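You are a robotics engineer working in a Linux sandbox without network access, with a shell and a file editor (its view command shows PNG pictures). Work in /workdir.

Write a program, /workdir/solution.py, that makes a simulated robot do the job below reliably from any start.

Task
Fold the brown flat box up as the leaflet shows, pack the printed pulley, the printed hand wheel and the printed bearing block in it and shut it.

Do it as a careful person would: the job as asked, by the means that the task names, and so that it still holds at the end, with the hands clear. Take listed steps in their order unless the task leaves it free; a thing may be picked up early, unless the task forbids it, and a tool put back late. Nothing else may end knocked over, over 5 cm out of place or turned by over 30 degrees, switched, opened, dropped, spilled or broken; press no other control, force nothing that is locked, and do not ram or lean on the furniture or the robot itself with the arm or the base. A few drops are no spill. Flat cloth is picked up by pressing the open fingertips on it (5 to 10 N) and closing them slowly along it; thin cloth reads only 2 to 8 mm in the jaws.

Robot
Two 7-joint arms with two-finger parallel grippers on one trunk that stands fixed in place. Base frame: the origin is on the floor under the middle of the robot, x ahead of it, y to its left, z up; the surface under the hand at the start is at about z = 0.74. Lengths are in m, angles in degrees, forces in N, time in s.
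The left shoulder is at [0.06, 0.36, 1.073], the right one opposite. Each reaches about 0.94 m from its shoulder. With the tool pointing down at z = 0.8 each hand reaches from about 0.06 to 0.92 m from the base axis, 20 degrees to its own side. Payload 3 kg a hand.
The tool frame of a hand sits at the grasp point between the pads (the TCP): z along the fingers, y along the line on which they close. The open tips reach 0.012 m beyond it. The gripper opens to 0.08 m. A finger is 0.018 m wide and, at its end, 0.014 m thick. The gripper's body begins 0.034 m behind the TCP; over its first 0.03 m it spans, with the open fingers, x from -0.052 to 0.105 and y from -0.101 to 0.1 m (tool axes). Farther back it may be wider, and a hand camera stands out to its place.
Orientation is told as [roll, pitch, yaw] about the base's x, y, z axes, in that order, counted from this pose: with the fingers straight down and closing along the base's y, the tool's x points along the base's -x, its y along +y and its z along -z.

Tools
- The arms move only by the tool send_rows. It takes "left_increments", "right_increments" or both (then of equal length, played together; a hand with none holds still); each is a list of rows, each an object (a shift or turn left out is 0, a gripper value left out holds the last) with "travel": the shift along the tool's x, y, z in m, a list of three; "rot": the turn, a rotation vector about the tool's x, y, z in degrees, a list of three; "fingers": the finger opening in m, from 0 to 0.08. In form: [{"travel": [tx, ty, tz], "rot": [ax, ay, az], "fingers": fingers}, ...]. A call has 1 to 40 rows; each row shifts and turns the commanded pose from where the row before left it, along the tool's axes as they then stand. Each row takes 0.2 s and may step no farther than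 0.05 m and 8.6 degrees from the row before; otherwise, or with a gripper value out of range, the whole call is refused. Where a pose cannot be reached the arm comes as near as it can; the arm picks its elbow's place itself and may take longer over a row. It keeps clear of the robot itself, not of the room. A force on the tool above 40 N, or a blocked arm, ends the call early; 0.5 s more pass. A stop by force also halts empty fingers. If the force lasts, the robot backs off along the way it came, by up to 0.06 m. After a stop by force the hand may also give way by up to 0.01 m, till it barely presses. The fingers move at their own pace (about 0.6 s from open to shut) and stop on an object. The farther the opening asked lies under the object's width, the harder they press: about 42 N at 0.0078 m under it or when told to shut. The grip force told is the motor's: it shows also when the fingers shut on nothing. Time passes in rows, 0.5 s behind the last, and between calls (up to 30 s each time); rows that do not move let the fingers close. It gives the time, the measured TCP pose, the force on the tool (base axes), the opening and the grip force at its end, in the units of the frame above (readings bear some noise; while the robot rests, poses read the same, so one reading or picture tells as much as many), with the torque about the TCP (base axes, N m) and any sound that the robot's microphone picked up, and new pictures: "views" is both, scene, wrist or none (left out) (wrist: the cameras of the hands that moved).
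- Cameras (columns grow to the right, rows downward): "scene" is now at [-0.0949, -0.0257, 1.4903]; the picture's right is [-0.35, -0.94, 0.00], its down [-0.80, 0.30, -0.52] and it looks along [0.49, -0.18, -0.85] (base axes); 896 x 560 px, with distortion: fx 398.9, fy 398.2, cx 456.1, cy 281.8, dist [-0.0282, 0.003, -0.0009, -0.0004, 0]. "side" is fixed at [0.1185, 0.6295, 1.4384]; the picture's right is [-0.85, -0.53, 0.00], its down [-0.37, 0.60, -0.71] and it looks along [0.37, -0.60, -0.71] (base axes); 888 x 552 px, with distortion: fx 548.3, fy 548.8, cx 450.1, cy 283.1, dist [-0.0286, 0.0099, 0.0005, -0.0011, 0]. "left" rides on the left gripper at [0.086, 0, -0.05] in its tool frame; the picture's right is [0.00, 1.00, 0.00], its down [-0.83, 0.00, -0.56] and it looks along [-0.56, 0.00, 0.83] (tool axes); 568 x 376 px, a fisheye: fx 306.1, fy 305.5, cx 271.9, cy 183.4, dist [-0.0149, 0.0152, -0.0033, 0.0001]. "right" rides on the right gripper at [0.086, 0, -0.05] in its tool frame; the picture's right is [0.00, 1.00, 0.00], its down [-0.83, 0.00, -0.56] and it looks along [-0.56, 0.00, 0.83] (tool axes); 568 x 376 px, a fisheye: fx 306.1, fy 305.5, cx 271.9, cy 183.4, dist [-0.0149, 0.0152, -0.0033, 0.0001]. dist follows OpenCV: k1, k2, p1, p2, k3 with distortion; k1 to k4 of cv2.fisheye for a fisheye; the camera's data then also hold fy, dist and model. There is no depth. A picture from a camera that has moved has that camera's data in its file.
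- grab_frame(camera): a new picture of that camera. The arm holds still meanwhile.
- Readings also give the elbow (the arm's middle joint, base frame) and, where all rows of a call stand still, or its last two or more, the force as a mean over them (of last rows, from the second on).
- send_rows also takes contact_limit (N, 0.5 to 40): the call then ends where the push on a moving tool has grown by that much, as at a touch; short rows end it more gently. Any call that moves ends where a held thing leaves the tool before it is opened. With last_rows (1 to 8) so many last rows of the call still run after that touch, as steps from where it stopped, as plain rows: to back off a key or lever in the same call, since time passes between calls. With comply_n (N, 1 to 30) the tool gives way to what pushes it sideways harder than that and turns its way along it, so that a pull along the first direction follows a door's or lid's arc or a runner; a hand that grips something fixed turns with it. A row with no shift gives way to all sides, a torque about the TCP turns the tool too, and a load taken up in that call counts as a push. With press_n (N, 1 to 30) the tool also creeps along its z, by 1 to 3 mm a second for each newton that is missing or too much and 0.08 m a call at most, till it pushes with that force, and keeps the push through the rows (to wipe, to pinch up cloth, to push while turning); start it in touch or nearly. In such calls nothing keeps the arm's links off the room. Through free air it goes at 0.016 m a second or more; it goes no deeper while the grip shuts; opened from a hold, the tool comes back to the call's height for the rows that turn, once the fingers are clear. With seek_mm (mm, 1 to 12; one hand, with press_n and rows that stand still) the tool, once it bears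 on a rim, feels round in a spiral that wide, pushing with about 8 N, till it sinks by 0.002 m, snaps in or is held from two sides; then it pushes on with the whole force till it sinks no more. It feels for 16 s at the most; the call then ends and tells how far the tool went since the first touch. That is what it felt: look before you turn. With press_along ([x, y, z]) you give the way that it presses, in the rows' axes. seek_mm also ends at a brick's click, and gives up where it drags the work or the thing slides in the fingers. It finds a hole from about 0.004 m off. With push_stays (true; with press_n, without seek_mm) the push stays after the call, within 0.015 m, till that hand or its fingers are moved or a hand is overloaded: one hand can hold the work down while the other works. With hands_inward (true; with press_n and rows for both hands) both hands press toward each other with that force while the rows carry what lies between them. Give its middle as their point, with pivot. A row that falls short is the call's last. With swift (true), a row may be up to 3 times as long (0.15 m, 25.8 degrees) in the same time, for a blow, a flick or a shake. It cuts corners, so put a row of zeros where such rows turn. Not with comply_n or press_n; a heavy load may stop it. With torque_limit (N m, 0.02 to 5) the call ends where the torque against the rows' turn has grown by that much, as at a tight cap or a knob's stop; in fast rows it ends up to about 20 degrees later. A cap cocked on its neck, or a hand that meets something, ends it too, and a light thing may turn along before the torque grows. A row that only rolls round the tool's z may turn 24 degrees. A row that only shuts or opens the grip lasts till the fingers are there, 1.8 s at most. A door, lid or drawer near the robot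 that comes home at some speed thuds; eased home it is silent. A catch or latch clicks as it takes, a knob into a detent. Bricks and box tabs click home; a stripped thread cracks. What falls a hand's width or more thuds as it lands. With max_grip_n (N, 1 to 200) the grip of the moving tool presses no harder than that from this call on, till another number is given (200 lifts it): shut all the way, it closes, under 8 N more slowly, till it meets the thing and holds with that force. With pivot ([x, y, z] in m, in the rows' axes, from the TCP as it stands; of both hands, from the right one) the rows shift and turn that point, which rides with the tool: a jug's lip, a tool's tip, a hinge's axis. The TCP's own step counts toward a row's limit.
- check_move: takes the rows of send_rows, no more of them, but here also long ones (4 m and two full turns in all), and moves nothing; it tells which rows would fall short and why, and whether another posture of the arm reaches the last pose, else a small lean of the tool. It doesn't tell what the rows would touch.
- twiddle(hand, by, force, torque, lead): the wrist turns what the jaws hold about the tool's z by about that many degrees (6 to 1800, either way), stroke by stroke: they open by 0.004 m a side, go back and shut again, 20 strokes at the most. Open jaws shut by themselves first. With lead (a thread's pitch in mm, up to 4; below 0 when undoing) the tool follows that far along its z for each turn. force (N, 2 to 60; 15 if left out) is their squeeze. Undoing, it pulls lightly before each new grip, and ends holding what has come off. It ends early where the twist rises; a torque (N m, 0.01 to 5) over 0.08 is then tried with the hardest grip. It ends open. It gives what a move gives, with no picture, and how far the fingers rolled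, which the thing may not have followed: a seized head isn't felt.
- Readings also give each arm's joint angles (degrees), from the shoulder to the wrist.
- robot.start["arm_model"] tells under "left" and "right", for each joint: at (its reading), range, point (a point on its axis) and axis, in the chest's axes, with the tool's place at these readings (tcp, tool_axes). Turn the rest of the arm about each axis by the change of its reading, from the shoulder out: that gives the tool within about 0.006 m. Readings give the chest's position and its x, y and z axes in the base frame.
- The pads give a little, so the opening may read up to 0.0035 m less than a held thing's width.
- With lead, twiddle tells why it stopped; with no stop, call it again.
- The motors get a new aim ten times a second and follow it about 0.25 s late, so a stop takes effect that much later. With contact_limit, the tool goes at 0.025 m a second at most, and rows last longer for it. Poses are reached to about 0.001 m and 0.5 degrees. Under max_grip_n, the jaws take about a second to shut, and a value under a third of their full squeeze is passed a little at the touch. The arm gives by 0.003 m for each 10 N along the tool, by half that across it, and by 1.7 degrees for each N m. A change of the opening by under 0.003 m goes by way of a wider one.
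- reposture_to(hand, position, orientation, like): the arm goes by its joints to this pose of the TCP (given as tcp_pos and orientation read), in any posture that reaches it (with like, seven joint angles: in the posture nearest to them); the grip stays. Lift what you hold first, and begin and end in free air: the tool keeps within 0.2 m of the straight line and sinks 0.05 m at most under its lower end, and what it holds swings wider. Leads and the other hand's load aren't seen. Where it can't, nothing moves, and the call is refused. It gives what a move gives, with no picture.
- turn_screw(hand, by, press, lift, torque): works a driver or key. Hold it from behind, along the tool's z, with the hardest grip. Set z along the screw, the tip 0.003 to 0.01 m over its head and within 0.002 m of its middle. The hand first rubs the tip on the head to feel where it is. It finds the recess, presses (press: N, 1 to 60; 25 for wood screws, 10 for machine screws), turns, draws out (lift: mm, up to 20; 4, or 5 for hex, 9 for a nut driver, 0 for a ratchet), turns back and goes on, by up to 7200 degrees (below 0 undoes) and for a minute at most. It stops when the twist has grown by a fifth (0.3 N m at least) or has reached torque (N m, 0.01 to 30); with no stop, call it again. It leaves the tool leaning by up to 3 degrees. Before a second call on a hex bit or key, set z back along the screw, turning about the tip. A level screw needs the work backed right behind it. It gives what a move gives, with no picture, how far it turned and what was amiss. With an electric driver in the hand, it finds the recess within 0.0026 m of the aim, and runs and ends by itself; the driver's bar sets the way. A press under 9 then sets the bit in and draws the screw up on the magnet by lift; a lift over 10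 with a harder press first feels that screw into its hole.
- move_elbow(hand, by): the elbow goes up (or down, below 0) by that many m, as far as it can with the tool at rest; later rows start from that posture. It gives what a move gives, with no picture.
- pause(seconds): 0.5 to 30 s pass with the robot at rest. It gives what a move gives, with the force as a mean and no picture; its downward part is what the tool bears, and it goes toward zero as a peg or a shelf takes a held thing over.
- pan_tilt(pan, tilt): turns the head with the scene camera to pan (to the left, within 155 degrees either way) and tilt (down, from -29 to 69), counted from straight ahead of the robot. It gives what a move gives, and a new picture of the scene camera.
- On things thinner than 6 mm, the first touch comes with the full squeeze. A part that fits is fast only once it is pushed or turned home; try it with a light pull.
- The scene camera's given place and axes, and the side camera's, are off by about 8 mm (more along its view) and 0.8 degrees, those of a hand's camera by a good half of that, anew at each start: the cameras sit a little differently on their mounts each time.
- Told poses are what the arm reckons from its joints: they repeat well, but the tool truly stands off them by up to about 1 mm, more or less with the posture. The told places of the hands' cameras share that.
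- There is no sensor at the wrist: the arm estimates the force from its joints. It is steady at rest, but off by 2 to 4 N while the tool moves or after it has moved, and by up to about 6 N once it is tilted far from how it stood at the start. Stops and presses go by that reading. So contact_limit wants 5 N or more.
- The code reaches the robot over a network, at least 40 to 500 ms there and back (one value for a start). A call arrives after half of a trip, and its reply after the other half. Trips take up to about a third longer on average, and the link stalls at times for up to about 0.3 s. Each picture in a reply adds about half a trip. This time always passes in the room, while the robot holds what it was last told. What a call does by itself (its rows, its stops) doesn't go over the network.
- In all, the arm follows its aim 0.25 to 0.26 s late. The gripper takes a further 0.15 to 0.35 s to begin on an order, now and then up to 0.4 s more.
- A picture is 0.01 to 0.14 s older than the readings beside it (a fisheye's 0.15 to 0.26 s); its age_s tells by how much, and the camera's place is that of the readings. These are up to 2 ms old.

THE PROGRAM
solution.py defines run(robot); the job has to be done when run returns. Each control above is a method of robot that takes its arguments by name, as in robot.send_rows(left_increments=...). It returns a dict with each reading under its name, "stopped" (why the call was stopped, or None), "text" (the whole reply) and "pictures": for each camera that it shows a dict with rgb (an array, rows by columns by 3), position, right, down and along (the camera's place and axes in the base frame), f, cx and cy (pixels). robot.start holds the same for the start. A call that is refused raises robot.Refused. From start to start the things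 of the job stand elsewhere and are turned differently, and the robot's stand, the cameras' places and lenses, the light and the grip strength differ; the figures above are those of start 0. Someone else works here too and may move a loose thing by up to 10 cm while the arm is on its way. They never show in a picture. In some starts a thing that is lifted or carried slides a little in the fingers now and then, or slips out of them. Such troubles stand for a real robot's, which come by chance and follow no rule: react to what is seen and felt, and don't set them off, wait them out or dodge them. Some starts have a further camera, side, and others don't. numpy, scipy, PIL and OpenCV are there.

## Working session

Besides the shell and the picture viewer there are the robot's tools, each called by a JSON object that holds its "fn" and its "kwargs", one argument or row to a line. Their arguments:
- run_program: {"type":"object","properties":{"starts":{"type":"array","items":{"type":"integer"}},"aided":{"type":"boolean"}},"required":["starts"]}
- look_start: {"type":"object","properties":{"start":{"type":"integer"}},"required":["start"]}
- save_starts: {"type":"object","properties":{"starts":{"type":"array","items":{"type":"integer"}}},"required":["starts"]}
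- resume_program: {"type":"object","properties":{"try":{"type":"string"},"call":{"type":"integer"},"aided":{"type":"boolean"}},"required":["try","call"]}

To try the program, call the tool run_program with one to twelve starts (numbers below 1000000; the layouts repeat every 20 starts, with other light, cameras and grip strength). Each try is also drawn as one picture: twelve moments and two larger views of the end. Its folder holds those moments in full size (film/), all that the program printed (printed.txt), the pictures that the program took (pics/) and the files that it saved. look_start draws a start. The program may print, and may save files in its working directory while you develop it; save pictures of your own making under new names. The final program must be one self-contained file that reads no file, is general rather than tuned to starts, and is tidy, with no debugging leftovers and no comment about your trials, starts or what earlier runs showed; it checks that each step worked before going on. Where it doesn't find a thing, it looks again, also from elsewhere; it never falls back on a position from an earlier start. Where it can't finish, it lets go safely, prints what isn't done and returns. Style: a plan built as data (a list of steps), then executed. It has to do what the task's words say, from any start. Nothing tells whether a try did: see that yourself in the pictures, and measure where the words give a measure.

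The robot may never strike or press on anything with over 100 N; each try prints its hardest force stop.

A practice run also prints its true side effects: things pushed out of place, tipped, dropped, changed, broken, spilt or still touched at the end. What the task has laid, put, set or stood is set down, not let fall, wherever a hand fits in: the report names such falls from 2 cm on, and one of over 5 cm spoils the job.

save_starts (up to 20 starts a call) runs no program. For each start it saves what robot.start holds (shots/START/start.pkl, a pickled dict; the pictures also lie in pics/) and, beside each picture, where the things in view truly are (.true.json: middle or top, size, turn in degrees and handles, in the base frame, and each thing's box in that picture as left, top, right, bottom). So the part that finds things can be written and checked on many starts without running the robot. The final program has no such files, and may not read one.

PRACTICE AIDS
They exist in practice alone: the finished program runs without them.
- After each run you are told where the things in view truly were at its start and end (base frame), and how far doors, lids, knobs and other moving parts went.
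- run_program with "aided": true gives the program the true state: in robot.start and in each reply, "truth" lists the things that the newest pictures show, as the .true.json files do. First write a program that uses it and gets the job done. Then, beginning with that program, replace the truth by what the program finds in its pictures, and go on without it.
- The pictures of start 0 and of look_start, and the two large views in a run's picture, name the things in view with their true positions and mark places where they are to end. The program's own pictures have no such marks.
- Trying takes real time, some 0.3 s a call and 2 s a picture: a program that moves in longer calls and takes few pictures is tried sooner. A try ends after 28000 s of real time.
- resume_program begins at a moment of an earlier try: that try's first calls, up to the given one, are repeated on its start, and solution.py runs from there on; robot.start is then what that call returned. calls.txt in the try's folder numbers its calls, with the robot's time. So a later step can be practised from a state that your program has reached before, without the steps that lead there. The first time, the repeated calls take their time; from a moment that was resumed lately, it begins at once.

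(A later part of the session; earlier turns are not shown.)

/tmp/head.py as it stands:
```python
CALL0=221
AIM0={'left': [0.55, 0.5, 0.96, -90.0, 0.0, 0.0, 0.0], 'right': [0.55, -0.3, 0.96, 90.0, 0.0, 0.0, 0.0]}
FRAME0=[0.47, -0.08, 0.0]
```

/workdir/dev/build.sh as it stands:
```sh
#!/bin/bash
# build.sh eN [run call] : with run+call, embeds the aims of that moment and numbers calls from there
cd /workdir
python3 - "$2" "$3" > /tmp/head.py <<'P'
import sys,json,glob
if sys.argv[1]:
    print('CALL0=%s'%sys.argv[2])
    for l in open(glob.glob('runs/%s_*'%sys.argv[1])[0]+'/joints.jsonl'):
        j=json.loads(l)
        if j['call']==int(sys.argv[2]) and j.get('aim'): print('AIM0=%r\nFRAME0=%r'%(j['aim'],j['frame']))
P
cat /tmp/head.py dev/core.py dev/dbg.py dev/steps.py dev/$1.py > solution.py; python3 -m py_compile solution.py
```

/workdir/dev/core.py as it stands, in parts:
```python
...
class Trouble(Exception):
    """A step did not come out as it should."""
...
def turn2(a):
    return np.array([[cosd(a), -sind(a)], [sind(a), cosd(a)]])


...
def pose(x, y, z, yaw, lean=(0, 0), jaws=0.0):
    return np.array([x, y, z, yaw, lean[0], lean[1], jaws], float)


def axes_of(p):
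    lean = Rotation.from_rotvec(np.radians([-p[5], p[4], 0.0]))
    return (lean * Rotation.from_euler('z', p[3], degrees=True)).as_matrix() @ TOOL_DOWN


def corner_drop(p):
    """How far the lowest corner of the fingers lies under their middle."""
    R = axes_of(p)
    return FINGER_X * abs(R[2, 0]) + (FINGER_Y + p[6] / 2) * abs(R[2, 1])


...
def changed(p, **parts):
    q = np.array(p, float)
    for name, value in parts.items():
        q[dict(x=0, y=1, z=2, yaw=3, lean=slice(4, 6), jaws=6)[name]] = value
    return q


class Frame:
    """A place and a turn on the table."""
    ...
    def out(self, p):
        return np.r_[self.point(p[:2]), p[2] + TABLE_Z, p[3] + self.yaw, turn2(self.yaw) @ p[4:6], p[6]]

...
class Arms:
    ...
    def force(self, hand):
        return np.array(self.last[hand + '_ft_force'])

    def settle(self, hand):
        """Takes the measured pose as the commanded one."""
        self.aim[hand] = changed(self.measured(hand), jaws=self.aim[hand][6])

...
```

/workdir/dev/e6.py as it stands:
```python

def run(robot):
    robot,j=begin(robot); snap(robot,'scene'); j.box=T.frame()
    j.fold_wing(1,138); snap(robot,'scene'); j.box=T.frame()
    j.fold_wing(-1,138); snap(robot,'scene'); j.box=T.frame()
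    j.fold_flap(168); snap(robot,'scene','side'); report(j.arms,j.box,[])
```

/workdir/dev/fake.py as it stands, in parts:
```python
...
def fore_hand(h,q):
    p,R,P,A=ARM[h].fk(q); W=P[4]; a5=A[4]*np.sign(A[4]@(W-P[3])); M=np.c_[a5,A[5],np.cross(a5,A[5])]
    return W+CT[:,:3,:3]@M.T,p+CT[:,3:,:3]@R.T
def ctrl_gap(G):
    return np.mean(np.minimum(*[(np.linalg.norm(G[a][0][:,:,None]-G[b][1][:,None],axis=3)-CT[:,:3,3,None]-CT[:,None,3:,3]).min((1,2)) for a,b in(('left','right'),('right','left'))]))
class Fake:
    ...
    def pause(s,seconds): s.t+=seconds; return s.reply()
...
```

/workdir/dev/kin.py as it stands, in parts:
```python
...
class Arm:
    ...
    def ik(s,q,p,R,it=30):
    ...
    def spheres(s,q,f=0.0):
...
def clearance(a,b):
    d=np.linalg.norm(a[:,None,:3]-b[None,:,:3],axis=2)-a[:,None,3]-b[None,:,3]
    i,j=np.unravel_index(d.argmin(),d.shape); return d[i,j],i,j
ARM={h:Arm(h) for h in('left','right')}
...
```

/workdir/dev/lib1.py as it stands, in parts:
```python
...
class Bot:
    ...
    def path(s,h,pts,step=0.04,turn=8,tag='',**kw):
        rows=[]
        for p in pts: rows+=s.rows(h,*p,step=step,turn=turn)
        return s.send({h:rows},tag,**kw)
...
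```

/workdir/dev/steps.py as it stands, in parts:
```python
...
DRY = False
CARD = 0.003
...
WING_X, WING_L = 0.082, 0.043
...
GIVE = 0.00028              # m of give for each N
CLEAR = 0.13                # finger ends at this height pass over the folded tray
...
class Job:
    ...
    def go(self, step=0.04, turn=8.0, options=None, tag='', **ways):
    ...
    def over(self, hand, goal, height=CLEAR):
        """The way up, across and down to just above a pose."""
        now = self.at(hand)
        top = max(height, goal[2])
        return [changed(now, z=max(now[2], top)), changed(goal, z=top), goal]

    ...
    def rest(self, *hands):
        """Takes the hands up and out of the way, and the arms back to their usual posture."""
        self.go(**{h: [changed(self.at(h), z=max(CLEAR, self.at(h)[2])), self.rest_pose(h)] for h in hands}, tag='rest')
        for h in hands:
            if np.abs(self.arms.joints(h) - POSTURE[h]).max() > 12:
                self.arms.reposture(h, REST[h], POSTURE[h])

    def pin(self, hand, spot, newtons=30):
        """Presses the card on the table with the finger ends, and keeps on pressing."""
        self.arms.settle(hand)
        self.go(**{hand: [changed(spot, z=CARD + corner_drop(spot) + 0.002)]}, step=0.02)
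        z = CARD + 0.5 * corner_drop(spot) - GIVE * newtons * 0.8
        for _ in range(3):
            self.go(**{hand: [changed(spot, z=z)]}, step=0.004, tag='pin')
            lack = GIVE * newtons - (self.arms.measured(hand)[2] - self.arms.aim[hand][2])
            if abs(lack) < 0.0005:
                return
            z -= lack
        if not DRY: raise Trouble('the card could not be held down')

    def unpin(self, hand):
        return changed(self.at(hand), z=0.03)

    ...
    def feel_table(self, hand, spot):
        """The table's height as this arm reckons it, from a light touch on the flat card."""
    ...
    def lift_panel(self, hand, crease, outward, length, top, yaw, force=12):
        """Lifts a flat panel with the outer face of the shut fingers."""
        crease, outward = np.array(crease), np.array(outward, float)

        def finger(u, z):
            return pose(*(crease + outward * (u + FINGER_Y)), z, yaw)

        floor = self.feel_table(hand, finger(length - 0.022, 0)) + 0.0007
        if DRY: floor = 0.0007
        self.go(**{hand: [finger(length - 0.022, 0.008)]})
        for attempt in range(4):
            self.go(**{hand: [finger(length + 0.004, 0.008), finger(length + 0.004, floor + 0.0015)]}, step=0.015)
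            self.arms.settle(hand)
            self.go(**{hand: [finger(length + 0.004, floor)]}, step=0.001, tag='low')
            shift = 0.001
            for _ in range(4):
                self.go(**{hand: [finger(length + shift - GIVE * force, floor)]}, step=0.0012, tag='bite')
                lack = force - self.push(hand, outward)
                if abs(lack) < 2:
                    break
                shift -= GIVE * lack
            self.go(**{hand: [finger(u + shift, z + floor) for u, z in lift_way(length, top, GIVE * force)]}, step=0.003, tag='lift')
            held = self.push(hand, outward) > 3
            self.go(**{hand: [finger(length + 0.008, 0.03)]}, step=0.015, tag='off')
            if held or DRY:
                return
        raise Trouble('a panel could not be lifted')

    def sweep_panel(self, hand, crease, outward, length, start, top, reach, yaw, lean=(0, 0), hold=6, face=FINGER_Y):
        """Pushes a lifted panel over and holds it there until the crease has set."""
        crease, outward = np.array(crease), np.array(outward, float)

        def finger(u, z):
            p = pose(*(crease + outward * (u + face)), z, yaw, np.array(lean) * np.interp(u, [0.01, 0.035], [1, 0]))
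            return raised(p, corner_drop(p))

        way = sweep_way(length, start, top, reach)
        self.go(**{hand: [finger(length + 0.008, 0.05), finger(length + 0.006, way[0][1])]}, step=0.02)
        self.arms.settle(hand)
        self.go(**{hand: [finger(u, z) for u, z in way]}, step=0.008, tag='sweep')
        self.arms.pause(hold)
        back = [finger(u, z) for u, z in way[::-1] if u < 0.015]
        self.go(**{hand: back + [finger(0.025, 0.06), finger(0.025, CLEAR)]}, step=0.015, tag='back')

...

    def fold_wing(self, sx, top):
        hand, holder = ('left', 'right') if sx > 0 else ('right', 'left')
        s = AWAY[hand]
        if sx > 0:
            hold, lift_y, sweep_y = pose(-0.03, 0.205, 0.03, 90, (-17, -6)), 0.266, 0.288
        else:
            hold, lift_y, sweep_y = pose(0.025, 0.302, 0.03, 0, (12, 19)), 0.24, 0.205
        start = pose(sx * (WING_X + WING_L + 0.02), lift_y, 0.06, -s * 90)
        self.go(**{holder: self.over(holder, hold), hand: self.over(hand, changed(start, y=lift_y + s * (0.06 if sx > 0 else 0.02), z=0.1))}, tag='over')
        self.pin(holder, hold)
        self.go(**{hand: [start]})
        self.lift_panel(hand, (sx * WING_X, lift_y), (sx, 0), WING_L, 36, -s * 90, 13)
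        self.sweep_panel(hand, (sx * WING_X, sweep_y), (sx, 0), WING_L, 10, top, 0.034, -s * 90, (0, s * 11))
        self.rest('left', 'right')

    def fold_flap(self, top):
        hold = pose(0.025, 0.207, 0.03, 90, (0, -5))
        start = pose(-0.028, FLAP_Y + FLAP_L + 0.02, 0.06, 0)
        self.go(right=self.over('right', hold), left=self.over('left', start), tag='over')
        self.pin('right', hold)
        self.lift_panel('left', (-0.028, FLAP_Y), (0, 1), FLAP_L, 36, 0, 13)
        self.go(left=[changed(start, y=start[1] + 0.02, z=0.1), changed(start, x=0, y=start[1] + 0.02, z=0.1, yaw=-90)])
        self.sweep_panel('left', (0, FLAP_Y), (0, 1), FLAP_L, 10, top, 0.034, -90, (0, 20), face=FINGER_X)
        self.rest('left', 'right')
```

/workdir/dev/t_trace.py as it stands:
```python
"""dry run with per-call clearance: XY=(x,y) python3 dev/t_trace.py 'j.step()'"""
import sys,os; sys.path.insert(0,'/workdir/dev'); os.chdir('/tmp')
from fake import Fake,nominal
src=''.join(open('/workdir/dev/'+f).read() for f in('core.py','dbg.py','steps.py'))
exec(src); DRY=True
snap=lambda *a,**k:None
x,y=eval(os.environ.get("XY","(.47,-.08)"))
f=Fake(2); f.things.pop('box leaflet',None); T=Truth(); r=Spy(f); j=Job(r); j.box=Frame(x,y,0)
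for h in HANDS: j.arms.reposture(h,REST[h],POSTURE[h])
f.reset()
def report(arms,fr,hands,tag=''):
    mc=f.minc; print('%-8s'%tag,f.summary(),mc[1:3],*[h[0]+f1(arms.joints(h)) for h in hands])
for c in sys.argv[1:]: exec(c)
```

View /tmp/a.png

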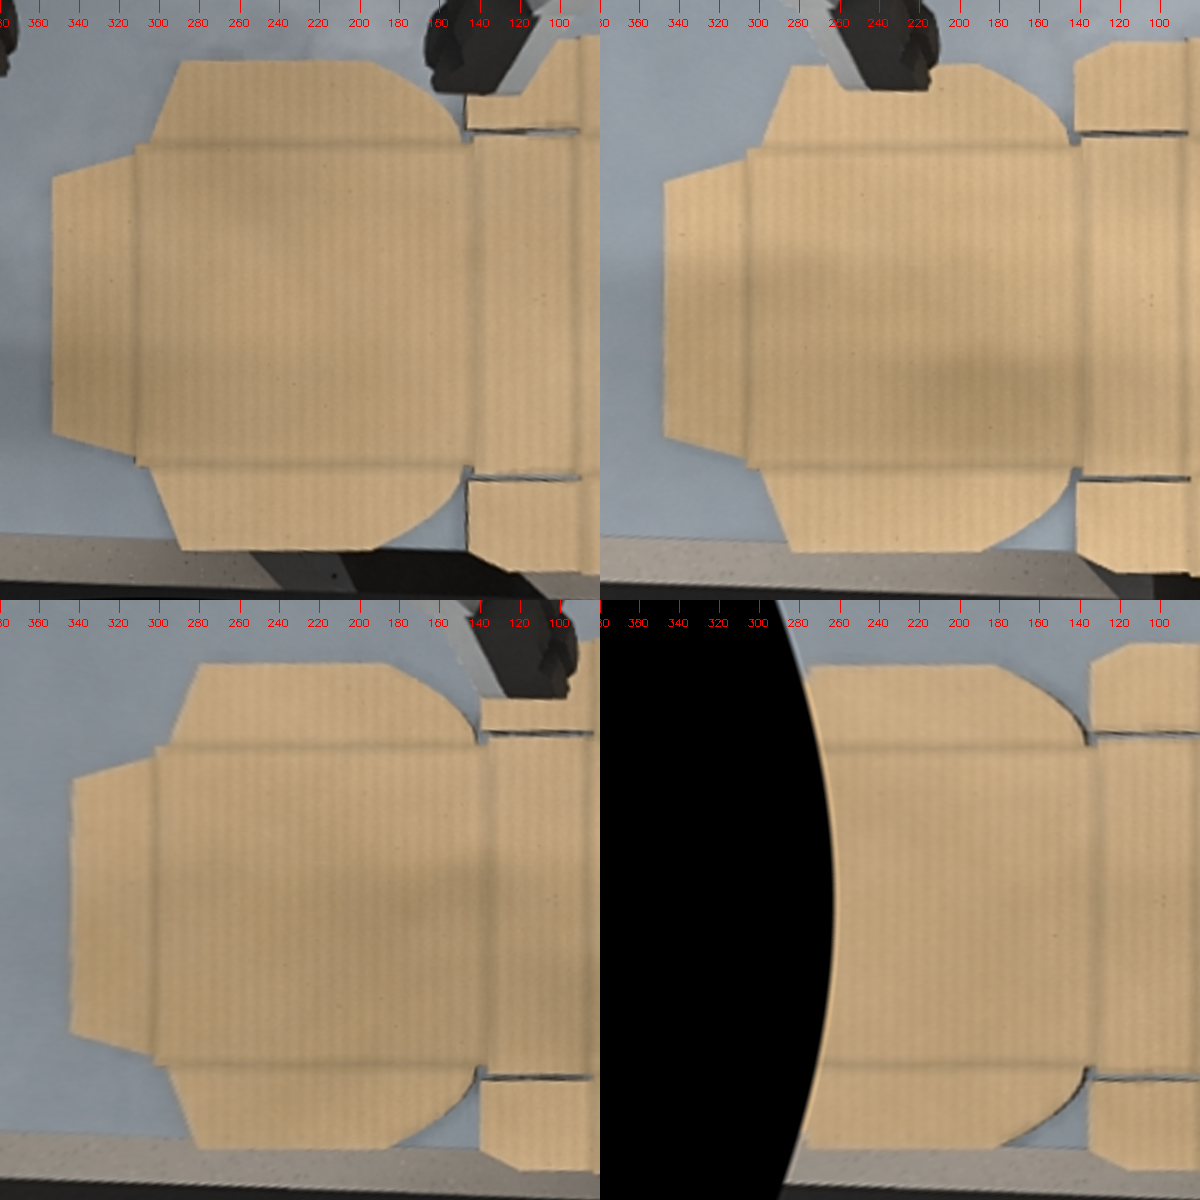

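```bash
cd /workdir; cat > dev/keyposes.py <<'P'
import sys,os; sys.path.insert(0,'/workdir/dev')
from fake import *
exec(open('/workdir/dev/core.py').read())
POST={'left': [-16, 1, 0, 133, 0, 46, -106], 'right': [7, -1, 0, 136, 0, 45, -83]}
REST = {'left': pose(0.55, 0.5, 0.96, -90), 'right': pose(0.55, -0.3, 0.96, 90)}
_c={}
def solve(h,p):
    key=(h,)+tuple(np.round(p,4))
    if key not in _c:
        q=np.array(POST[h],float)
        for t in np.linspace(0,1,9)[1:]:
            w=REST[h]+(p-REST[h])*t; R=axes_of(w); q,e,er=ARM[h].ik(q,w[:3]-.012*R[:,2],R,12 if t<1 else 60)
        m=np.minimum(q-ARM[h].rng[:,0],ARM[h].rng[:,1]-q).min()
        _c[key]=(q,ARM[h].spheres(q,p[6]),fore_hand(h,q),e+er*.003,m)
    return _c[key]
def gaps(pl,pr):
    a,b=solve('left',pl),solve('right',pr)
    return clearance(a[1],b[1])[0]*1000,ctrl_gap({'left':a[2],'right':b[2]})*1000,max(a[3],b[3])*1000,min(a[4],b[4])
P
cat > /tmp/w.py <<'P'
exec(open('/workdir/dev/keyposes.py').read())
import itertools
for xc in (.47,.37):
  B=Frame(xc,-.08,0)
  for sx in (1,-1):
    res=[]
    hand='left' if sx>0 else 'right'; s=1 if sx>0 else -1
    for yp in ((.27,.28) if sx>0 else (.21,.22)):
      P=[pose(sx*.128,yp,.003,-s*90),pose(sx*.127,yp,.024,-s*90),pose(sx*.075,.279 if sx>0 else .21,.026,-s*90,(0,s*11))]
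      if sx>0: H=[pose(-xh,yh,.004,90,(-lx,-ly)) for xh in(.01,.022) for yh in(.205,) for lx in(0,10,17) for ly in (6,9)]
      else: H=[pose(xh,yh,.004,yaw,(lx,ly)) for xh in(.01,.022) for yh in(.283,) for yaw,lx,ly in((0,0,18),(0,12,18),(-90,0,15),(-90,10,15),(-90,0,20),(-45,10,10),(-135,-10,10))]
      for h in H:
        g=np.array([gaps(*((B.out(p),B.out(h)) if sx>0 else (B.out(h),B.out(p)))) for p in P])
        print(xc,sx,'yp',yp,'hold',h[[0,1,3,4,5]],'c',g[:,0].round(),'f',g[:,1].round(),'s',g[:,2].max().round(),'j',g[:,3].min().round())
P
python3 /tmp/w.py | grep "^0.47"
```

```text
0.47 1 yp 0.27 hold [-1.00e-02  2.05e-01  9.00e+01  0.00e+00 -6.00e+00] c [15. 17. 33.] f [-40. -34. -23.] s 0.0 j 39.0
0.47 1 yp 0.27 hold [-1.00e-02  2.05e-01  9.00e+01  0.00e+00 -9.00e+00] c [19. 21. 37.] f [-30. -24. -14.] s 0.0 j 39.0
0.47 1 yp 0.27 hold [-1.00e-02  2.05e-01  9.00e+01 -1.00e+01 -6.00e+00] c [17. 18. 33.] f [-19. -13. -18.] s 0.0 j 39.0
0.47 1 yp 0.27 hold [-1.00e-02  2.05e-01  9.00e+01 -1.00e+01 -9.00e+00] c [21. 21. 36.] f [-11.  -6.  -8.] s 0.0 j 39.0
0.47 1 yp 0.27 hold [-1.00e-02  2.05e-01  9.00e+01 -1.70e+01 -6.00e+00] c [20. 20. 32.] f [ 1.  6. -5.] s 0.0 j 39.0
0.47 1 yp 0.27 hold [-1.00e-02  2.05e-01  9.00e+01 -1.70e+01 -9.00e+00] c [23. 23. 35.] f [ 6. 12.  3.] s 0.0 j 37.0
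0.47 1 yp 0.27 hold [-2.20e-02  2.05e-01  9.00e+01  0.00e+00 -6.00e+00] c [17. 18. 33.] f [-34. -28. -24.] s 0.0 j 39.0
0.47 1 yp 0.27 hold [-2.20e-02  2.05e-01  9.00e+01  0.00e+00 -9.00e+00] c [20. 22. 37.] f [-25. -20. -14.] s 0.0 j 39.0
0.47 1 yp 0.27 hold [-2.20e-02  2.05e-01  9.00e+01 -1.00e+01 -6.00e+00] c [21. 21. 32.] f [-10.  -5. -13.] s 0.0 j 39.0
0.47 1 yp 0.27 hold [-2.20e-02  2.05e-01  9.00e+01 -1.00e+01 -9.00e+00] c [24. 25. 36.] f [-3.  2. -4.] s 0.0 j 39.0
0.47 1 yp 0.27 hold [-2.20e-02  2.05e-01  9.00e+01 -1.70e+01 -6.00e+00] c [23. 23. 33.] f [ 5. 16.  2.] s 0.0 j 39.0
0.47 1 yp 0.27 hold [-2.20e-02  2.05e-01  9.00e+01 -1.70e+01 -9.00e+00] c [27. 27. 36.] f [ 9. 21.  9.] s 0.0 j 36.0
0.47 1 yp 0.28 hold [-1.00e-02  2.05e-01  9.00e+01  0.00e+00 -6.00e+00] c [25. 27. 33.] f [-33. -27. -23.] s 0.0 j 39.0
0.47 1 yp 0.28 hold [-1.00e-02  2.05e-01  9.00e+01  0.00e+00 -9.00e+00] c [29. 31. 37.] f [-23. -17. -14.] s 0.0 j 39.0
0.47 1 yp 0.28 hold [-1.00e-02  2.05e-01  9.00e+01 -1.00e+01 -6.00e+00] c [27. 27. 33.] f [-13.  -8. -18.] s 0.0 j 39.0
0.47 1 yp 0.28 hold [-1.00e-02  2.05e-01  9.00e+01 -1.00e+01 -9.00e+00] c [31. 31. 36.] f [-5. -0. -8.] s 0.0 j 39.0
0.47 1 yp 0.28 hold [-1.00e-02  2.05e-01  9.00e+01 -1.70e+01 -6.00e+00] c [29. 29. 32.] f [ 6. 11. -5.] s 0.0 j 39.0
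0.47 1 yp 0.28 hold [-1.00e-02  2.05e-01  9.00e+01 -1.70e+01 -9.00e+00] c [33. 33. 35.] f [11. 18.  3.] s 0.0 j 37.0
0.47 1 yp 0.28 hold [-2.20e-02  2.05e-01  9.00e+01  0.00e+00 -6.00e+00] c [27. 28. 33.] f [-27. -22. -24.] s 0.0 j 39.0
0.47 1 yp 0.28 hold [-2.20e-02  2.05e-01  9.00e+01  0.00e+00 -9.00e+00] c [30. 32. 37.] f [-18. -13. -14.] s 0.0 j 39.0
0.47 1 yp 0.28 hold [-2.20e-02  2.05e-01  9.00e+01 -1.00e+01 -6.00e+00] c [30. 31. 32.] f [ -4.   0. -13.] s 0.0 j 39.0
0.47 1 yp 0.28 hold [-2.20e-02  2.05e-01  9.00e+01 -1.00e+01 -9.00e+00] c [34. 34. 36.] f [ 3.  7. -4.] s 0.0 j 39.0
0.47 1 yp 0.28 hold [-2.20e-02  2.05e-01  9.00e+01 -1.70e+01 -6.00e+00] c [33. 33. 33.] f [ 9. 20.  2.] s 0.0 j 39.0
0.47 1 yp 0.28 hold [-2.20e-02  2.05e-01  9.00e+01 -1.70e+01 -9.00e+00] c [37. 37. 36.] f [14. 26.  9.] s 0.0 j 36.0
0.47 -1 yp 0.21 hold [1.00e-02 2.83e-01 0.00e+00 0.00e+00 1.80e+01] c [ 14.  12. -16.] f [-17. -19. -17.] s 0.0 j 31.0
0.47 -1 yp 0.21 hold [1.00e-02 2.83e-01 0.00e+00 1.20e+01 1.80e+01] c [ 29.  28. -16.] f [21. 19.  9.] s 0.0 j 36.0
0.47 -1 yp 0.21 hold [ 1.00e-02  2.83e-01 -9.00e+01  0.00e+00  1.50e+01] c [20. 19. 42.] f [-22. -28. -25.] s 0.0 j 29.0
0.47 -1 yp 0.21 hold [ 1.00e-02  2.83e-01 -9.00e+01  1.00e+01  1.50e+01] c [35. 36. 42.] f [ 9.  4. -4.] s 0.0 j 34.0
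0.47 -1 yp 0.21 hold [ 1.00e-02  2.83e-01 -9.00e+01  0.00e+00  2.00e+01] c [25. 24. 42.] f [-12. -13. -10.] s 0.0 j 31.0
0.47 -1 yp 0.21 hold [ 1.00e-02  2.83e-01 -4.50e+01  1.00e+01  1.00e+01] c [-15. -16. -14.] f [ -4.  -9. -16.] s 0.0 j 35.0
0.47 -1 yp 0.21 hold [ 1.00e-02  2.83e-01 -1.35e+02 -1.00e+01  1.00e+01] c [11. 10. 12.] f [-64. -60. -13.] s 0.0 j 23.0
0.47 -1 yp 0.21 hold [ 0.022  0.283  0.     0.    18.   ] c [ 25.  24. -17.] f [-10. -11. -12.] s 0.0 j 33.0
0.47 -1 yp 0.21 hold [ 0.022  0.283  0.    12.    18.   ] c [41. 40. -8.] f [30. 28. 16.] s 0.0 j 38.0
0.47 -1 yp 0.21 hold [ 2.20e-02  2.83e-01 -9.00e+01  0.00e+00  1.50e+01] c [28. 27. 43.] f [-14. -19. -21.] s 0.0 j 31.0
0.47 -1 yp 0.21 hold [ 2.20e-02  2.83e-01 -9.00e+01  1.00e+01  1.50e+01] c [38. 39. 42.] f [19. 14.  2.] s 0.0 j 36.0
0.47 -1 yp 0.21 hold [ 2.20e-02  2.83e-01 -9.00e+01  0.00e+00  2.00e+01] c [33. 32. 46.] f [-4. -6. -5.] s 0.0 j 32.0
0.47 -1 yp 0.21 hold [ 2.20e-02  2.83e-01 -4.50e+01  1.00e+01  1.00e+01] c [ -5.  -6. -15.] f [  6.   1. -11.] s 0.0 j 37.0
0.47 -1 yp 0.21 hold [ 2.20e-02  2.83e-01 -1.35e+02 -1.00e+01  1.00e+01] c [15. 15. 17.] f [-58. -55. -15.] s 0.0 j 24.0
0.47 -1 yp 0.22 hold [1.00e-02 2.83e-01 0.00e+00 0.00e+00 1.80e+01] c [ 10.   9. -16.] f [-24. -26. -17.] s 0.0 j 31.0
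0.47 -1 yp 0.22 hold [1.00e-02 2.83e-01 0.00e+00 1.20e+01 1.80e+01] c [ 26.  25. -16.] f [15. 12.  9.] s 0.0 j 36.0
0.47 -1 yp 0.22 hold [ 1.00e-02  2.83e-01 -9.00e+01  0.00e+00  1.50e+01] c [12. 11. 42.] f [-27. -32. -25.] s 0.0 j 29.0
0.47 -1 yp 0.22 hold [ 1.00e-02  2.83e-01 -9.00e+01  1.00e+01  1.50e+01] c [26. 26. 42.] f [ 5. -1. -4.] s 0.0 j 34.0
0.47 -1 yp 0.22 hold [ 1.00e-02  2.83e-01 -9.00e+01  0.00e+00  2.00e+01] c [17. 16. 42.] f [-19. -21. -10.] s 0.0 j 31.0
0.47 -1 yp 0.22 hold [ 1.00e-02  2.83e-01 -4.50e+01  1.00e+01  1.00e+01] c [-17. -18. -14.] f [ -8. -14. -16.] s 0.0 j 35.0
0.47 -1 yp 0.22 hold [ 1.00e-02  2.83e-01 -1.35e+02 -1.00e+01  1.00e+01] c [ 1.  1. 12.] f [-73. -69. -13.] s 0.0 j 23.0
0.47 -1 yp 0.22 hold [ 0.022  0.283  0.     0.    18.   ] c [ 19.  18. -17.] f [-16. -18. -12.] s 0.0 j 33.0
0.47 -1 yp 0.22 hold [ 0.022  0.283  0.    12.    18.   ] c [37. 36. -8.] f [24. 21. 16.] s 0.0 j 38.0
0.47 -1 yp 0.22 hold [ 2.20e-02  2.83e-01 -9.00e+01  0.00e+00  1.50e+01] c [20. 19. 43.] f [-19. -23. -21.] s 0.0 j 31.0
0.47 -1 yp 0.22 hold [ 2.20e-02  2.83e-01 -9.00e+01  1.00e+01  1.50e+01] c [29. 29. 42.] f [14. 10.  2.] s 0.0 j 36.0
0.47 -1 yp 0.22 hold [ 2.20e-02  2.83e-01 -9.00e+01  0.00e+00  2.00e+01] c [25. 24. 46.] f [-11. -13.  -5.] s 0.0 j 32.0
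0.47 -1 yp 0.22 hold [ 2.20e-02  2.83e-01 -4.50e+01  1.00e+01  1.00e+01] c [-14. -15. -15.] f [  3.  -3. -11.] s 0.0 j 37.0
0.47 -1 yp 0.22 hold [ 2.20e-02  2.83e-01 -1.35e+02 -1.00e+01  1.00e+01] c [ 6.  5. 17.] f [-67. -64. -15.] s 0.0 j 24.0
```

```bash
cd /workdir; cat > /tmp/w.py <<'P'
exec(open('/workdir/dev/keyposes.py').read())
np.set_printoptions(suppress=True)
for xl,yl in ((.47,.15),(.36,.12)):
 for yaw in (0,15,30):
  c=np.array([xl,yl])-turn2(yaw)@[0,.23]; B=Frame(*c,yaw)
  for sx in (1,-1):
    s=sx
    yp=.278 if sx>0 else .212
    P=[pose(sx*.128,yp,.003,-s*90),pose(sx*.127,yp,.024,-s*90),pose(sx*.075,yp,.026,-s*90,(0,s*11))]
    H=[pose(-.01,.205,.004,90,(-lx,-8)) for lx in(10,17)] if sx>0 else [pose(.01,.283,.004,-90,(lx,16)) for lx in (8,14)]
    for h in H:
        g=np.array([gaps(*((B.out(p),B.out(h)) if sx>0 else (B.out(h),B.out(p)))) for p in P])
        print(xl,yaw,sx,'hold',h[[0,1,3,4,5]],'c',g[:,0].round(),'f',g[:,1].round(),'s',g[:,2].max().round(),'j',g[:,3].min().round())
P
python3 /tmp/w.py; for r in 003 004 005 006 007; do echo == $r; head -c 1500 runs/${r}_*/printed.txt | tail -c 900; done
```

```text
0.47 0 1 hold [ -0.01    0.205  90.    -10.     -8.   ] c [27. 28. 34.] f [ -9.  -4. -12.] s 0.0 j 39.0
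0.47 0 1 hold [ -0.01    0.205  90.    -17.     -8.   ] c [30. 30. 33.] f [ 9. 14. -0.] s 0.0 j 38.0
0.47 0 -1 hold [  0.01    0.283 -90.      8.     16.   ] c [34. 35. 41.] f [ 5. -1. -8.] s 0.0 j 33.0
0.47 0 -1 hold [  0.01    0.283 -90.     14.     16.   ] c [36. 36. 41.] f [25. 20.  7.] s 0.0 j 37.0
0.47 15 1 hold [ -0.01    0.205  90.    -10.     -8.   ] c [27. 28. 34.] f [ 6. 10. -1.] s 0.0 j 34.0
0.47 15 1 hold [ -0.01    0.205  90.    -17.     -8.   ] c [30. 30. 33.] f [21. 26.  7.] s 0.0 j 34.0
0.47 15 -1 hold [  0.01    0.283 -90.      8.     16.   ] c [34. 35. 41.] f [ 3. -3. -5.] s 0.0 j 29.0
0.47 15 -1 hold [  0.01    0.283 -90.     14.     16.   ] c [36. 36. 41.] f [23. 18.  9.] s 0.0 j 32.0
0.47 30 1 hold [ -0.01    0.205  90.    -10.     -8.   ] c [27. 28. 34.] f [25. 30. 16.] s 0.0 j 29.0
0.47 30 1 hold [ -0.01    0.205  90.    -17.     -8.   ] c [30. 30. 33.] f [37. 44. 22.] s 0.0 j 29.0
0.47 30 -1 hold [  0.01    0.283 -90.      8.     16.   ] c [34. 35. 41.] f [ 2. -4. -4.] s 0.0 j 27.0
0.47 30 -1 hold [  0.01    0.283 -90.     14.     16.   ] c [36. 36. 41.] f [23. 17. 10.] s 0.0 j 29.0
0.36 0 1 hold [ -0.01    0.205  90.    -10.     -8.   ] c [27. 28. 34.] f [  6.  10. -14.] s 0.0 j 22.0
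0.36 0 1 hold [ -0.01    0.205  90.    -17.     -8.   ] c [30. 30. 33.] f [21. 26. -1.] s 0.0 j 22.0
0.36 0 -1 hold [  0.01    0.283 -90.      8.     16.   ] c [34. 35. 41.] f [-0. -3. -9.] s 0.0 j 19.0
0.36 0 -1 hold [  0.01    0.283 -90.     14.     16.   ] c [36. 36. 41.] f [21. 19.  5.] s 0.0 j 21.0
0.36 15 1 hold [ -0.01    0.205  90.    -10.     -8.   ] c [27. 28. 34.] f [24. 29. -8.] s 0.0 j 18.0
0.36 15 1 hold [ -0.01    0.205  90.    -17.     -8.   ] c [30. 30. 33.] f [37. 42.  2.] s 0.0 j 18.0
0.36 15 -1 hold [  0.01    0.283 -90.      8.     16.   ] c [33. 32. 34.] f [-2. -5. -5.] s 0.0 j 20.0
0.36 15 -1 hold [  0.01    0.283 -90.     14.     16.   ] c [36. 36. 41.] f [19. 16.  6.] s 0.0 j 19.0
0.36 30 1 hold [ -0.01    0.205  90.    -10.     -8.   ] c [28. 28. 34.] f [47. 51. -2.] s 0.0 j 15.0
0.36 30 1 hold [ -0.01    0.205  90.    -17.     -8.   ] c [30. 30. 33.] f [55. 64.  7.] s 0.0 j 15.0
0.36 30 -1 hold [  0.01    0.283 -90.      8.     16.   ] c [29. 28. 27.] f [-11. -14. -11.] s 0.0 j 24.0
0.36 30 -1 hold [  0.01    0.283 -90.     14.     16.   ] c [36. 36. 41.] f [17. 14.  8.] s 0.0 j 20.0
== 003
== 004
== 005
== 006
== 007
```

```bash
cd /workdir; cat > /tmp/w.py <<'P'
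exec(open('/workdir/dev/keyposes.py').read())
np.set_printoptions(suppress=True)
for xl,yl in ((.49,.15),(.36,.12)):
 for yaw in (0,):
  c=np.array([xl,yl])-turn2(yaw)@[0,.23]; B=Frame(*c,yaw)
  for sx in (1,-1):
   for ys,ly in ((.27,0),(.27,8)) if sx>0 else ((.22,0),(.22,-8)):
    s=sx
    yp=.276 if sx>0 else .214; py=-180 if sx>0 else 0
    P=[pose(sx*.128,yp,.003,-s*90),pose(sx*.127,yp,.024,-s*90),pose(sx*.135,ys,.004,py),pose(sx*.115,ys,.025,py,(sx*5,0)),pose(sx*.09,ys,.034,py,(sx*20,ly)),pose(sx*.068,ys,.026,py,(sx*20,ly))]
    H=[pose(-.012,.205,.004,90,(-lx,-8)) for lx in(17,20)] if sx>0 else [pose(.012,.283,.004,0,(lx,ly)) for lx,ly in ((12,18),(16,14))]
    for h in H:
        g=np.array([gaps(*((B.out(p),B.out(h)) if sx>0 else (B.out(h),B.out(p)))) for p in P])
        print(xl,ly,sx,'hold',h[[0,1,3,4,5]],'c',g[:,0].round(),'f',g[:,1].round(),'s',g[:,2].max().round(),'j',g[:,3].min().round())
P
python3 /tmp/w.py
```

```text
0.49 0 1 hold [ -0.012   0.205  90.    -17.     -8.   ] c [29. 29. 39. 24. 17. -5.] f [ 7. 14. 14. 23. 59. 38.] s 0.0 j 39.0
0.49 0 1 hold [ -0.012   0.205  90.    -20.     -8.   ] c [30. 30. 43. 29. 21. -1.] f [ 8. 23. 15. 32. 64. 47.] s 0.0 j 37.0
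0.49 8 1 hold [ -0.012   0.205  90.    -17.     -8.   ] c [29. 29. 39. 24. 22.  1.] f [ 7. 14. 14. 23. 70. 51.] s 0.0 j 39.0
0.49 8 1 hold [ -0.012   0.205  90.    -20.     -8.   ] c [30. 30. 43. 29. 26.  5.] f [ 8. 23. 15. 32. 74. 59.] s 0.0 j 37.0
0.49 0 -1 hold [ 0.012  0.283  0.    12.    18.   ] c [ 30.  29.  32.  17.  11. -13.] f [21. 18. 22. 19. 30. 18.] s 0.0 j 25.0
0.49 0 -1 hold [ 0.012  0.283  0.    16.    14.   ] c [32. 31. 37. 23. 15. -8.] f [28. 24. 30. 26. 39. 26.] s 0.0 j 25.0
0.49 -8 -1 hold [ 0.012  0.283  0.    12.    18.   ] c [30. 29. 32. 17. 18. -4.] f [21. 18. 22. 19. 32. 22.] s 0.0 j 33.0
0.49 -8 -1 hold [ 0.012  0.283  0.    16.    14.   ] c [32. 31. 37. 23. 20. -3.] f [28. 24. 30. 26. 41. 30.] s 0.0 j 33.0
0.36 0 1 hold [ -0.012   0.205  90.    -17.     -8.   ] c [29. 29. 39. 24. 17. -5.] f [21. 26. 28. 31. 60. 40.] s 0.0 j 31.0
0.36 0 1 hold [ -0.012   0.205  90.    -20.     -8.   ] c [30. 30. 43. 29. 21. -1.] f [22. 34. 29. 39. 66. 49.] s 0.0 j 30.0
0.36 8 1 hold [ -0.012   0.205  90.    -17.     -8.   ] c [29. 29. 39. 24. 22.  1.] f [21. 26. 28. 31. 69. 51.] s 0.0 j 31.0
0.36 8 1 hold [ -0.012   0.205  90.    -20.     -8.   ] c [30. 30. 43. 29. 26.  5.] f [22. 34. 29. 39. 73. 58.] s 0.0 j 30.0
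0.36 0 -1 hold [ 0.012  0.283  0.    12.    18.   ] c [ 30.  29.  32.  18.  11. -13.] f [17. 14. 19. 16. 29. 18.] s 1.0 j 0.0
0.36 0 -1 hold [ 0.012  0.283  0.    16.    14.   ] c [32. 31. 37. 23. 15. -8.] f [25. 22. 27. 24. 37. 24.] s 1.0 j 0.0
0.36 -8 -1 hold [ 0.012  0.283  0.    12.    18.   ] c [30. 29. 32. 18. 18. -4.] f [17. 14. 19. 16. 29. 21.] s 0.0 j 0.0
0.36 -8 -1 hold [ 0.012  0.283  0.    16.    14.   ] c [32. 31. 37. 23. 20. -3.] f [25. 22. 27. 24. 39. 29.] s 0.0 j 0.0
```

```bash
cd /workdir; python3 - <<'P'
s=open('dev/steps.py').read()
a=s.index("    def pin("); b=s.index("    def unpin(")
s=s[:a]+'''    def pin(self, hand, spot, newtons=27):
        """Presses the card on the table with the finger ends, and keeps on pressing."""
        self.arms.settle(hand)
        top = CARD + 0.5 * corner_drop(spot)
        self.go(**{hand: [changed(spot, z=CARD + corner_drop(spot) + 0.002)]}, step=0.02)
        idle, depth = self.arms.force(hand)[2], GIVE * newtons * 0.8
        for _ in range(4):
            self.go(**{hand: [changed(spot, z=top - depth)]}, step=0.004, tag='pin')
            lack = newtons - (self.arms.force(hand)[2] - idle)
            if abs(lack) < 2.5 or DRY:
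                return
            depth += np.clip(GIVE * lack, -0.004, 0.004)
        raise Trouble('the card could not be held down')

'''+s[b:]
s=s.replace("floor = self.feel_table(hand, finger(length - 0.022, 0)) + 0.0007\n        if DRY: floor = 0.0007\n        self.go(**{hand: [finger(length - 0.022, 0.008)]})","floor = self.feel_table(hand, finger(length - 0.012, 0)) + 0.0005\n        if DRY: floor = 0.0007\n        self.go(**{hand: [finger(length - 0.012, 0.008)]})")
a=s.index("    def fold_wing("); b=s.index("    def fold_flap(")
s=s[:a]+'''    def fold_far_wing(self, top):
        hold = pose(-0.018, 0.205, 0.03, 90, (-18, -8))
        start = pose(WING_X + WING_L + 0.02, 0.274, 0.04, -90)
        self.go(right=self.over('right', hold), left=self.over('left', changed(start, y=0.33, z=0.1)), tag='over')
        self.pin('right', hold)
        self.go(left=[start])
        self.lift_panel('left', (WING_X, 0.274), (1, 0), WING_L, 36, -90, 15)
        self.sweep_panel('left', (WING_X, 0.278), (1, 0), WING_L, 10, top, 0.030, -90, (0, 14))
        self.rest('left', 'right')

    def fold_near_wing(self, top):
        hold = pose(0.012, 0.283, 0.03, 0, (13, 18))
        start = pose(-WING_X - WING_L - 0.02, 0.213, 0.04, 90)
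        self.go(left=self.over('left', hold), right=self.over('right', changed(start, y=0.18, z=0.1)), tag='over')
        self.pin('left', hold)
        self.go(right=[start])
        self.lift_panel('right', (-WING_X, 0.213), (-1, 0), WING_L, 36, 90, 15)
        self.sweep_panel('right', (-WING_X, 0.213), (-1, 0), WING_L, 10, 70, 0.030, 90, hold=0)
        wide = changed(hold, x=0.027, y=0.302)
        self.go(left=[changed(hold, z=0.015), changed(wide, z=0.015)], step=0.015)
        self.pin('left', wide, 24)
        self.sweep_panel('right', (-WING_X, 0.209), (-1, 0), WING_L, 25, top, 0.030, 90, (0, -11))
        self.rest('left', 'right')

'''+s[b:]
s=s.replace("        self.arms.pause(hold)\n        back = [finger(u, z) for u, z in way[::-1] if u < 0.015]\n        self.go(**{hand: back + [finger(0.025, 0.06), finger(0.025, CLEAR)]}, step=0.015, tag='back')",
"        if hold:\n            self.arms.pause(hold)\n        back = [finger(u, z) for u, z in way[::-1] if u < 0.015]\n        self.go(**{hand: back + [finger(0.04, way[-1][1] + 0.01), finger(0.05, 0.06)]}, step=0.015, tag='back')")
s=s.replace("[finger(length + 0.008, 0.05), finger(length + 0.006, way[0][1])]","[finger(length + 0.008, 0.04), finger(length + 0.006, way[0][1])]")
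open('dev/steps.py','w').write(s)
e=open('dev/e6.py').read().replace('fold_wing(1,138)','fold_far_wing(140)').replace('fold_wing(-1,138)','fold_near_wing(140)').replace('flap(168)','flap(172)')
open('dev/e6.py','w').write(e)
P
for xy in "(.47,-.08)" "(.37,-.1)"; do XY=$xy python3 dev/t_trace.py "j.fold_far_wing(140)" "j.fold_near_wing(140)" "j.fold_flap(172)"| grep -v "^bite\|^pin" | cut -c1-38 > "/tmp/t$xy"; done; paste "/tmp/t(.47,-.08)" "/tmp/t(.37,-.1)"
```

```text
over     c 87 a103 f 25 s 0 j33 w 10 (	over     c 87 a103 f 31 s 0 j25 w 13 (
feel     c 29 a 62 f 12 s 0 j51 w 23 (	feel     c 29 a 62 f 24 s 0 j33 w 14 (
low      c 29 a 64 f 15 s 0 j52 w 24 (	low      c 29 a 64 f 26 s 0 j35 w 15 (
lift     c 25 a 56 f 11 s 0 j48 w 22 (	lift     c 25 a 56 f 23 s 0 j32 w 13 (
off      c 29 a 69 f 21 s 0 j50 w 25 (	off      c 29 a 69 f 31 s 0 j33 w 17 (
sweep    c 34 a 59 f 17 s 0 j38 w 14 (	sweep    c 34 a 59 f 25 s 0 j21 w  3 (
back     c 34 a 59 f 18 s 0 j38 w 14 (	back     c 34 a 59 f 25 s 0 j21 w  3 (
rest     c 43 a 88 f 55 s 0 j33 w 10 (	rest     c 43 a 88 f 58 s 0 j25 w 13 (
over     c 55 a 93 f 35 s 0 j29 w 31 (	over     c 51 a 87 f 36 s 0 j18 w 23 (
feel     c 30 a 60 f 23 s 0 j47 w 26 (	feel     c 30 a 55 f 19 s 0 j35 w 21 (
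low      c 30 a 61 f 22 s 0 j52 w 25 (	low      c 30 a 56 f 19 s 0 j41 w 20 (
lift     c 17 a 51 f 12 s 0 j55 w 26 (	lift     c 17 a 46 f  8 s 0 j42 w 21 (
off      c 28 a 58 f 20 s 0 j51 w 28 (	off      c 28 a 54 f 16 s 0 j40 w 23 (
sweep    c 14 a 49 f 10 s 0 j51 w 25 (	sweep    c 14 a 44 f  6 s 0 j39 w 20 (
back     c 14 a 49 f 10 s 0 j50 w 29 (	back     c 14 a 44 f  6 s 0 j38 w 24 (
sweep    c 10 a 83 f 36 s 0 j48 w 15 (	sweep    c 10 a 83 f 37 s 0 j37 w  8 (
back     c 10 a 83 f 36 s 0 j48 w 15 (	back     c 10 a 83 f 37 s 0 j37 w  8 (
rest     c 65 a 93 f 41 s 0 j30 w 33 (	rest     c 58 a 88 f 39 s 0 j19 w 26 (
over     c 48 a 49 f 48 s 0 j15 w 14 (	over     c 43 a 50 f 50 s 8 j 0 w  7 (
feel     c 27 a 40 f 37 s 0 j17 w  5 (	feel     c 27 a 40 f 39 s 0 j 1 w -5 (
low      c 28 a 40 f 41 s 0 j19 w  5 (	low      c 28 a 40 f 42 s 0 j 7 w -6 (
lift     c 18 a 26 f 25 s 0 j19 w  5 (	lift     c 18 a 26 f 26 s 0 j 6 w -5 (
off      c 29 a 33 f 32 s 0 j18 w  9 (	off      c 29 a 33 f 34 s 0 j 4 w  1 (
sweep    c 51 a 57 f 47 s 0 j15 w  4 (	sweep    c 51 a 54 f 47 s17 j 0 w-10 (
back     c 51 a 58 f 53 s 0 j22 w  4 (	back     c 51 a 58 f 54 s 0 j 5 w-10 (
rest     c 95 a 95 f 72 s 0 j20 w 22 (	rest     c 95 a 95 f 69 s 0 j 4 w 17 (
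```

```bash
cd /workdir; dev/build.sh e6 032 221
```

```text
(no output)
```

{"fn": "resume_program", "kwargs": {
  "try": "032_start2",
  "call": 221,
  "aided": true
}}

```text
start 2: the program crashed; ended at 488 s after 61 calls; force stops 0; side effects: flat box lid is still touched; picture: runs/035_start2/film.png
truly, at the start (base frame, m): brown flat box middle [0.466, 0.125, 0.741], turned 25.0 degrees; printed pulley middle [0.415, -0.152, 0.75], turned 15.0 degrees; brown flat box inside top [0.465, 0.127, 0.743], turned 25.0 degrees; printed hand wheel middle [0.559, -0.13, 0.75], turned 149.0 degrees; printed bearing block middle [0.698, -0.115, 0.75], turned -3.0 degrees; brown flat box right side middle [0.568, 0.172, 0.741], turned to -0.0 degrees (shut 90.0, open 0.0); brown flat box right back ear middle [0.519, 0.278, 0.741], turned to 0.0 degrees (shut 90.0, open 0.0); brown flat box back wall middle [0.417, 0.232, 0.741], turned to -0.0 degrees (shut 90.0, open 0.0); brown flat box right front ear middle [0.616, 0.065, 0.741], turned to -0.0 degrees (shut 90.0, open 0.0); brown flat box front wall middle [0.514, 0.018, 0.741], turned to -0.0 degrees (shut 90.0, open 0.0); cloth tray middle [0.6, -0.36, 0.76], turned -90.0 degrees; brown flat box right lid wing middle [0.462, 0.379, 0.741], turned to 0.0 degrees (shut 90.0, open 0.0); brown flat box wall top middle [0.526, -0.008, 0.741], turned to -0.0 degrees (shut 90.0, open 0.0); brown flat box left side middle [0.364, 0.078, 0.741], turned to 0.0 degrees (shut 90.0, open 0.0); brown flat box lid middle [0.37, 0.334, 0.741], turned to -0.0 degrees (shut 90.0, open 0.0); brown flat box left back ear middle [0.315, 0.185, 0.741], turned to 0.0 degrees (shut 90.0, open 0.0)
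truly, at the end (base frame, m): brown flat box middle [0.48, -0.077, 0.742], turned 2.0 degrees; printed pulley middle [0.44, -0.053, 0.753], turned 15.0 degrees; brown flat box inside top [0.48, -0.075, 0.743], turned 2.0 degrees; printed hand wheel middle [0.521, -0.05, 0.753], turned 149.0 degrees; printed bearing block middle [0.483, -0.104, 0.753], turned 1.0 degrees; brown flat box lid middle [0.472, 0.152, 0.741], turned to 0.1 degrees (shut 90.0, open 0.0); brown flat box right lid wing middle [0.559, 0.159, 0.761], turned to 75.0 degrees (shut 90.0, open 0.0); brown flat box lid flap middle [0.467, 0.259, 0.742], turned to 0.2 degrees (shut 90.0, open 0.0); brown flat box back wall middle [0.476, 0.04, 0.741], turned to -0.1 degrees (shut 90.0, open 0.0); brown flat box right back ear middle [0.535, 0.015, 0.767], turned to 86.4 degrees (shut 90.0, open 0.0); brown flat box left lid wing middle [0.37, 0.151, 0.745], turned to 8.8 degrees (shut 90.0, open 0.0); brown flat box left back ear middle [0.419, 0.01, 0.768], turned to 87.3 degrees (shut 90.0, open 0.0); brown flat box right side middle [0.567, -0.074, 0.767], turned to 89.0 degrees (shut 90.0, open 0.0); brown flat box left side middle [0.394, -0.08, 0.767], turned to 89.0 degrees (shut 90.0, open 0.0); brown flat box inner wall middle [0.484, -0.162, 0.768], turned to 92.4 degrees (shut 90.0, open 0.0); brown flat box wall top middle [0.484, -0.166, 0.793], turned to 86.8 degrees (shut 90.0, open 0.0)
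truly, parts that move: brown flat box right side turns from 90 (shut) to 0 (open) degrees: -0 at the start, -0 to 89.1 on the way, 89 at the end; brown flat box right back ear turns from 90 (shut) to 0 (open) degrees: 0 at the start, 0 to 86.5 on the way, 86.4 at the end; brown flat box back wall turns from 90 (shut) to 0 (open) degrees: -0 at the start, -0.1 to 0.1 on the way, -0.1 at the end; brown flat box right front ear turns from 90 (shut) to 0 (open) degrees: -0 at the start, -0 to -0 on the way, -0 at the end; brown flat box front wall turns from 90 (shut) to 0 (open) degrees: -0 at the start, -0 to 89.4 on the way, 89.4 at the end; brown flat box right lid wing turns from 90 (shut) to 0 (open) degrees: 0 at the start, 0 to 128.7 on the way, 75 at the end; brown flat box wall top turns from 90 (shut) to 0 (open) degrees: -0 at the start, -0 to 86.8 on the way, 86.8 at the end; brown flat box left side turns from 90 (shut) to 0 (open) degrees: 0 at the start, 0 to 89.1 on the way, 89 at the end
Traceback (most recent call last):
  File "solution.py", line 571, in run
    j.fold_flap(172); snap(robot,'scene','side'); report(j.arms,j.box,[])
    ~~~~~~~~~~~^^^^^
  File "solution.py", line 561, in fold_flap
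    self.pin('right', hold)
    ~~~~~~~~^^^^^^^^^^^^^^^
  File "solution.py", line 312, in pin
    raise Trouble('the card could not be held down')
<run_path>.Trouble: the card could not be held down
```

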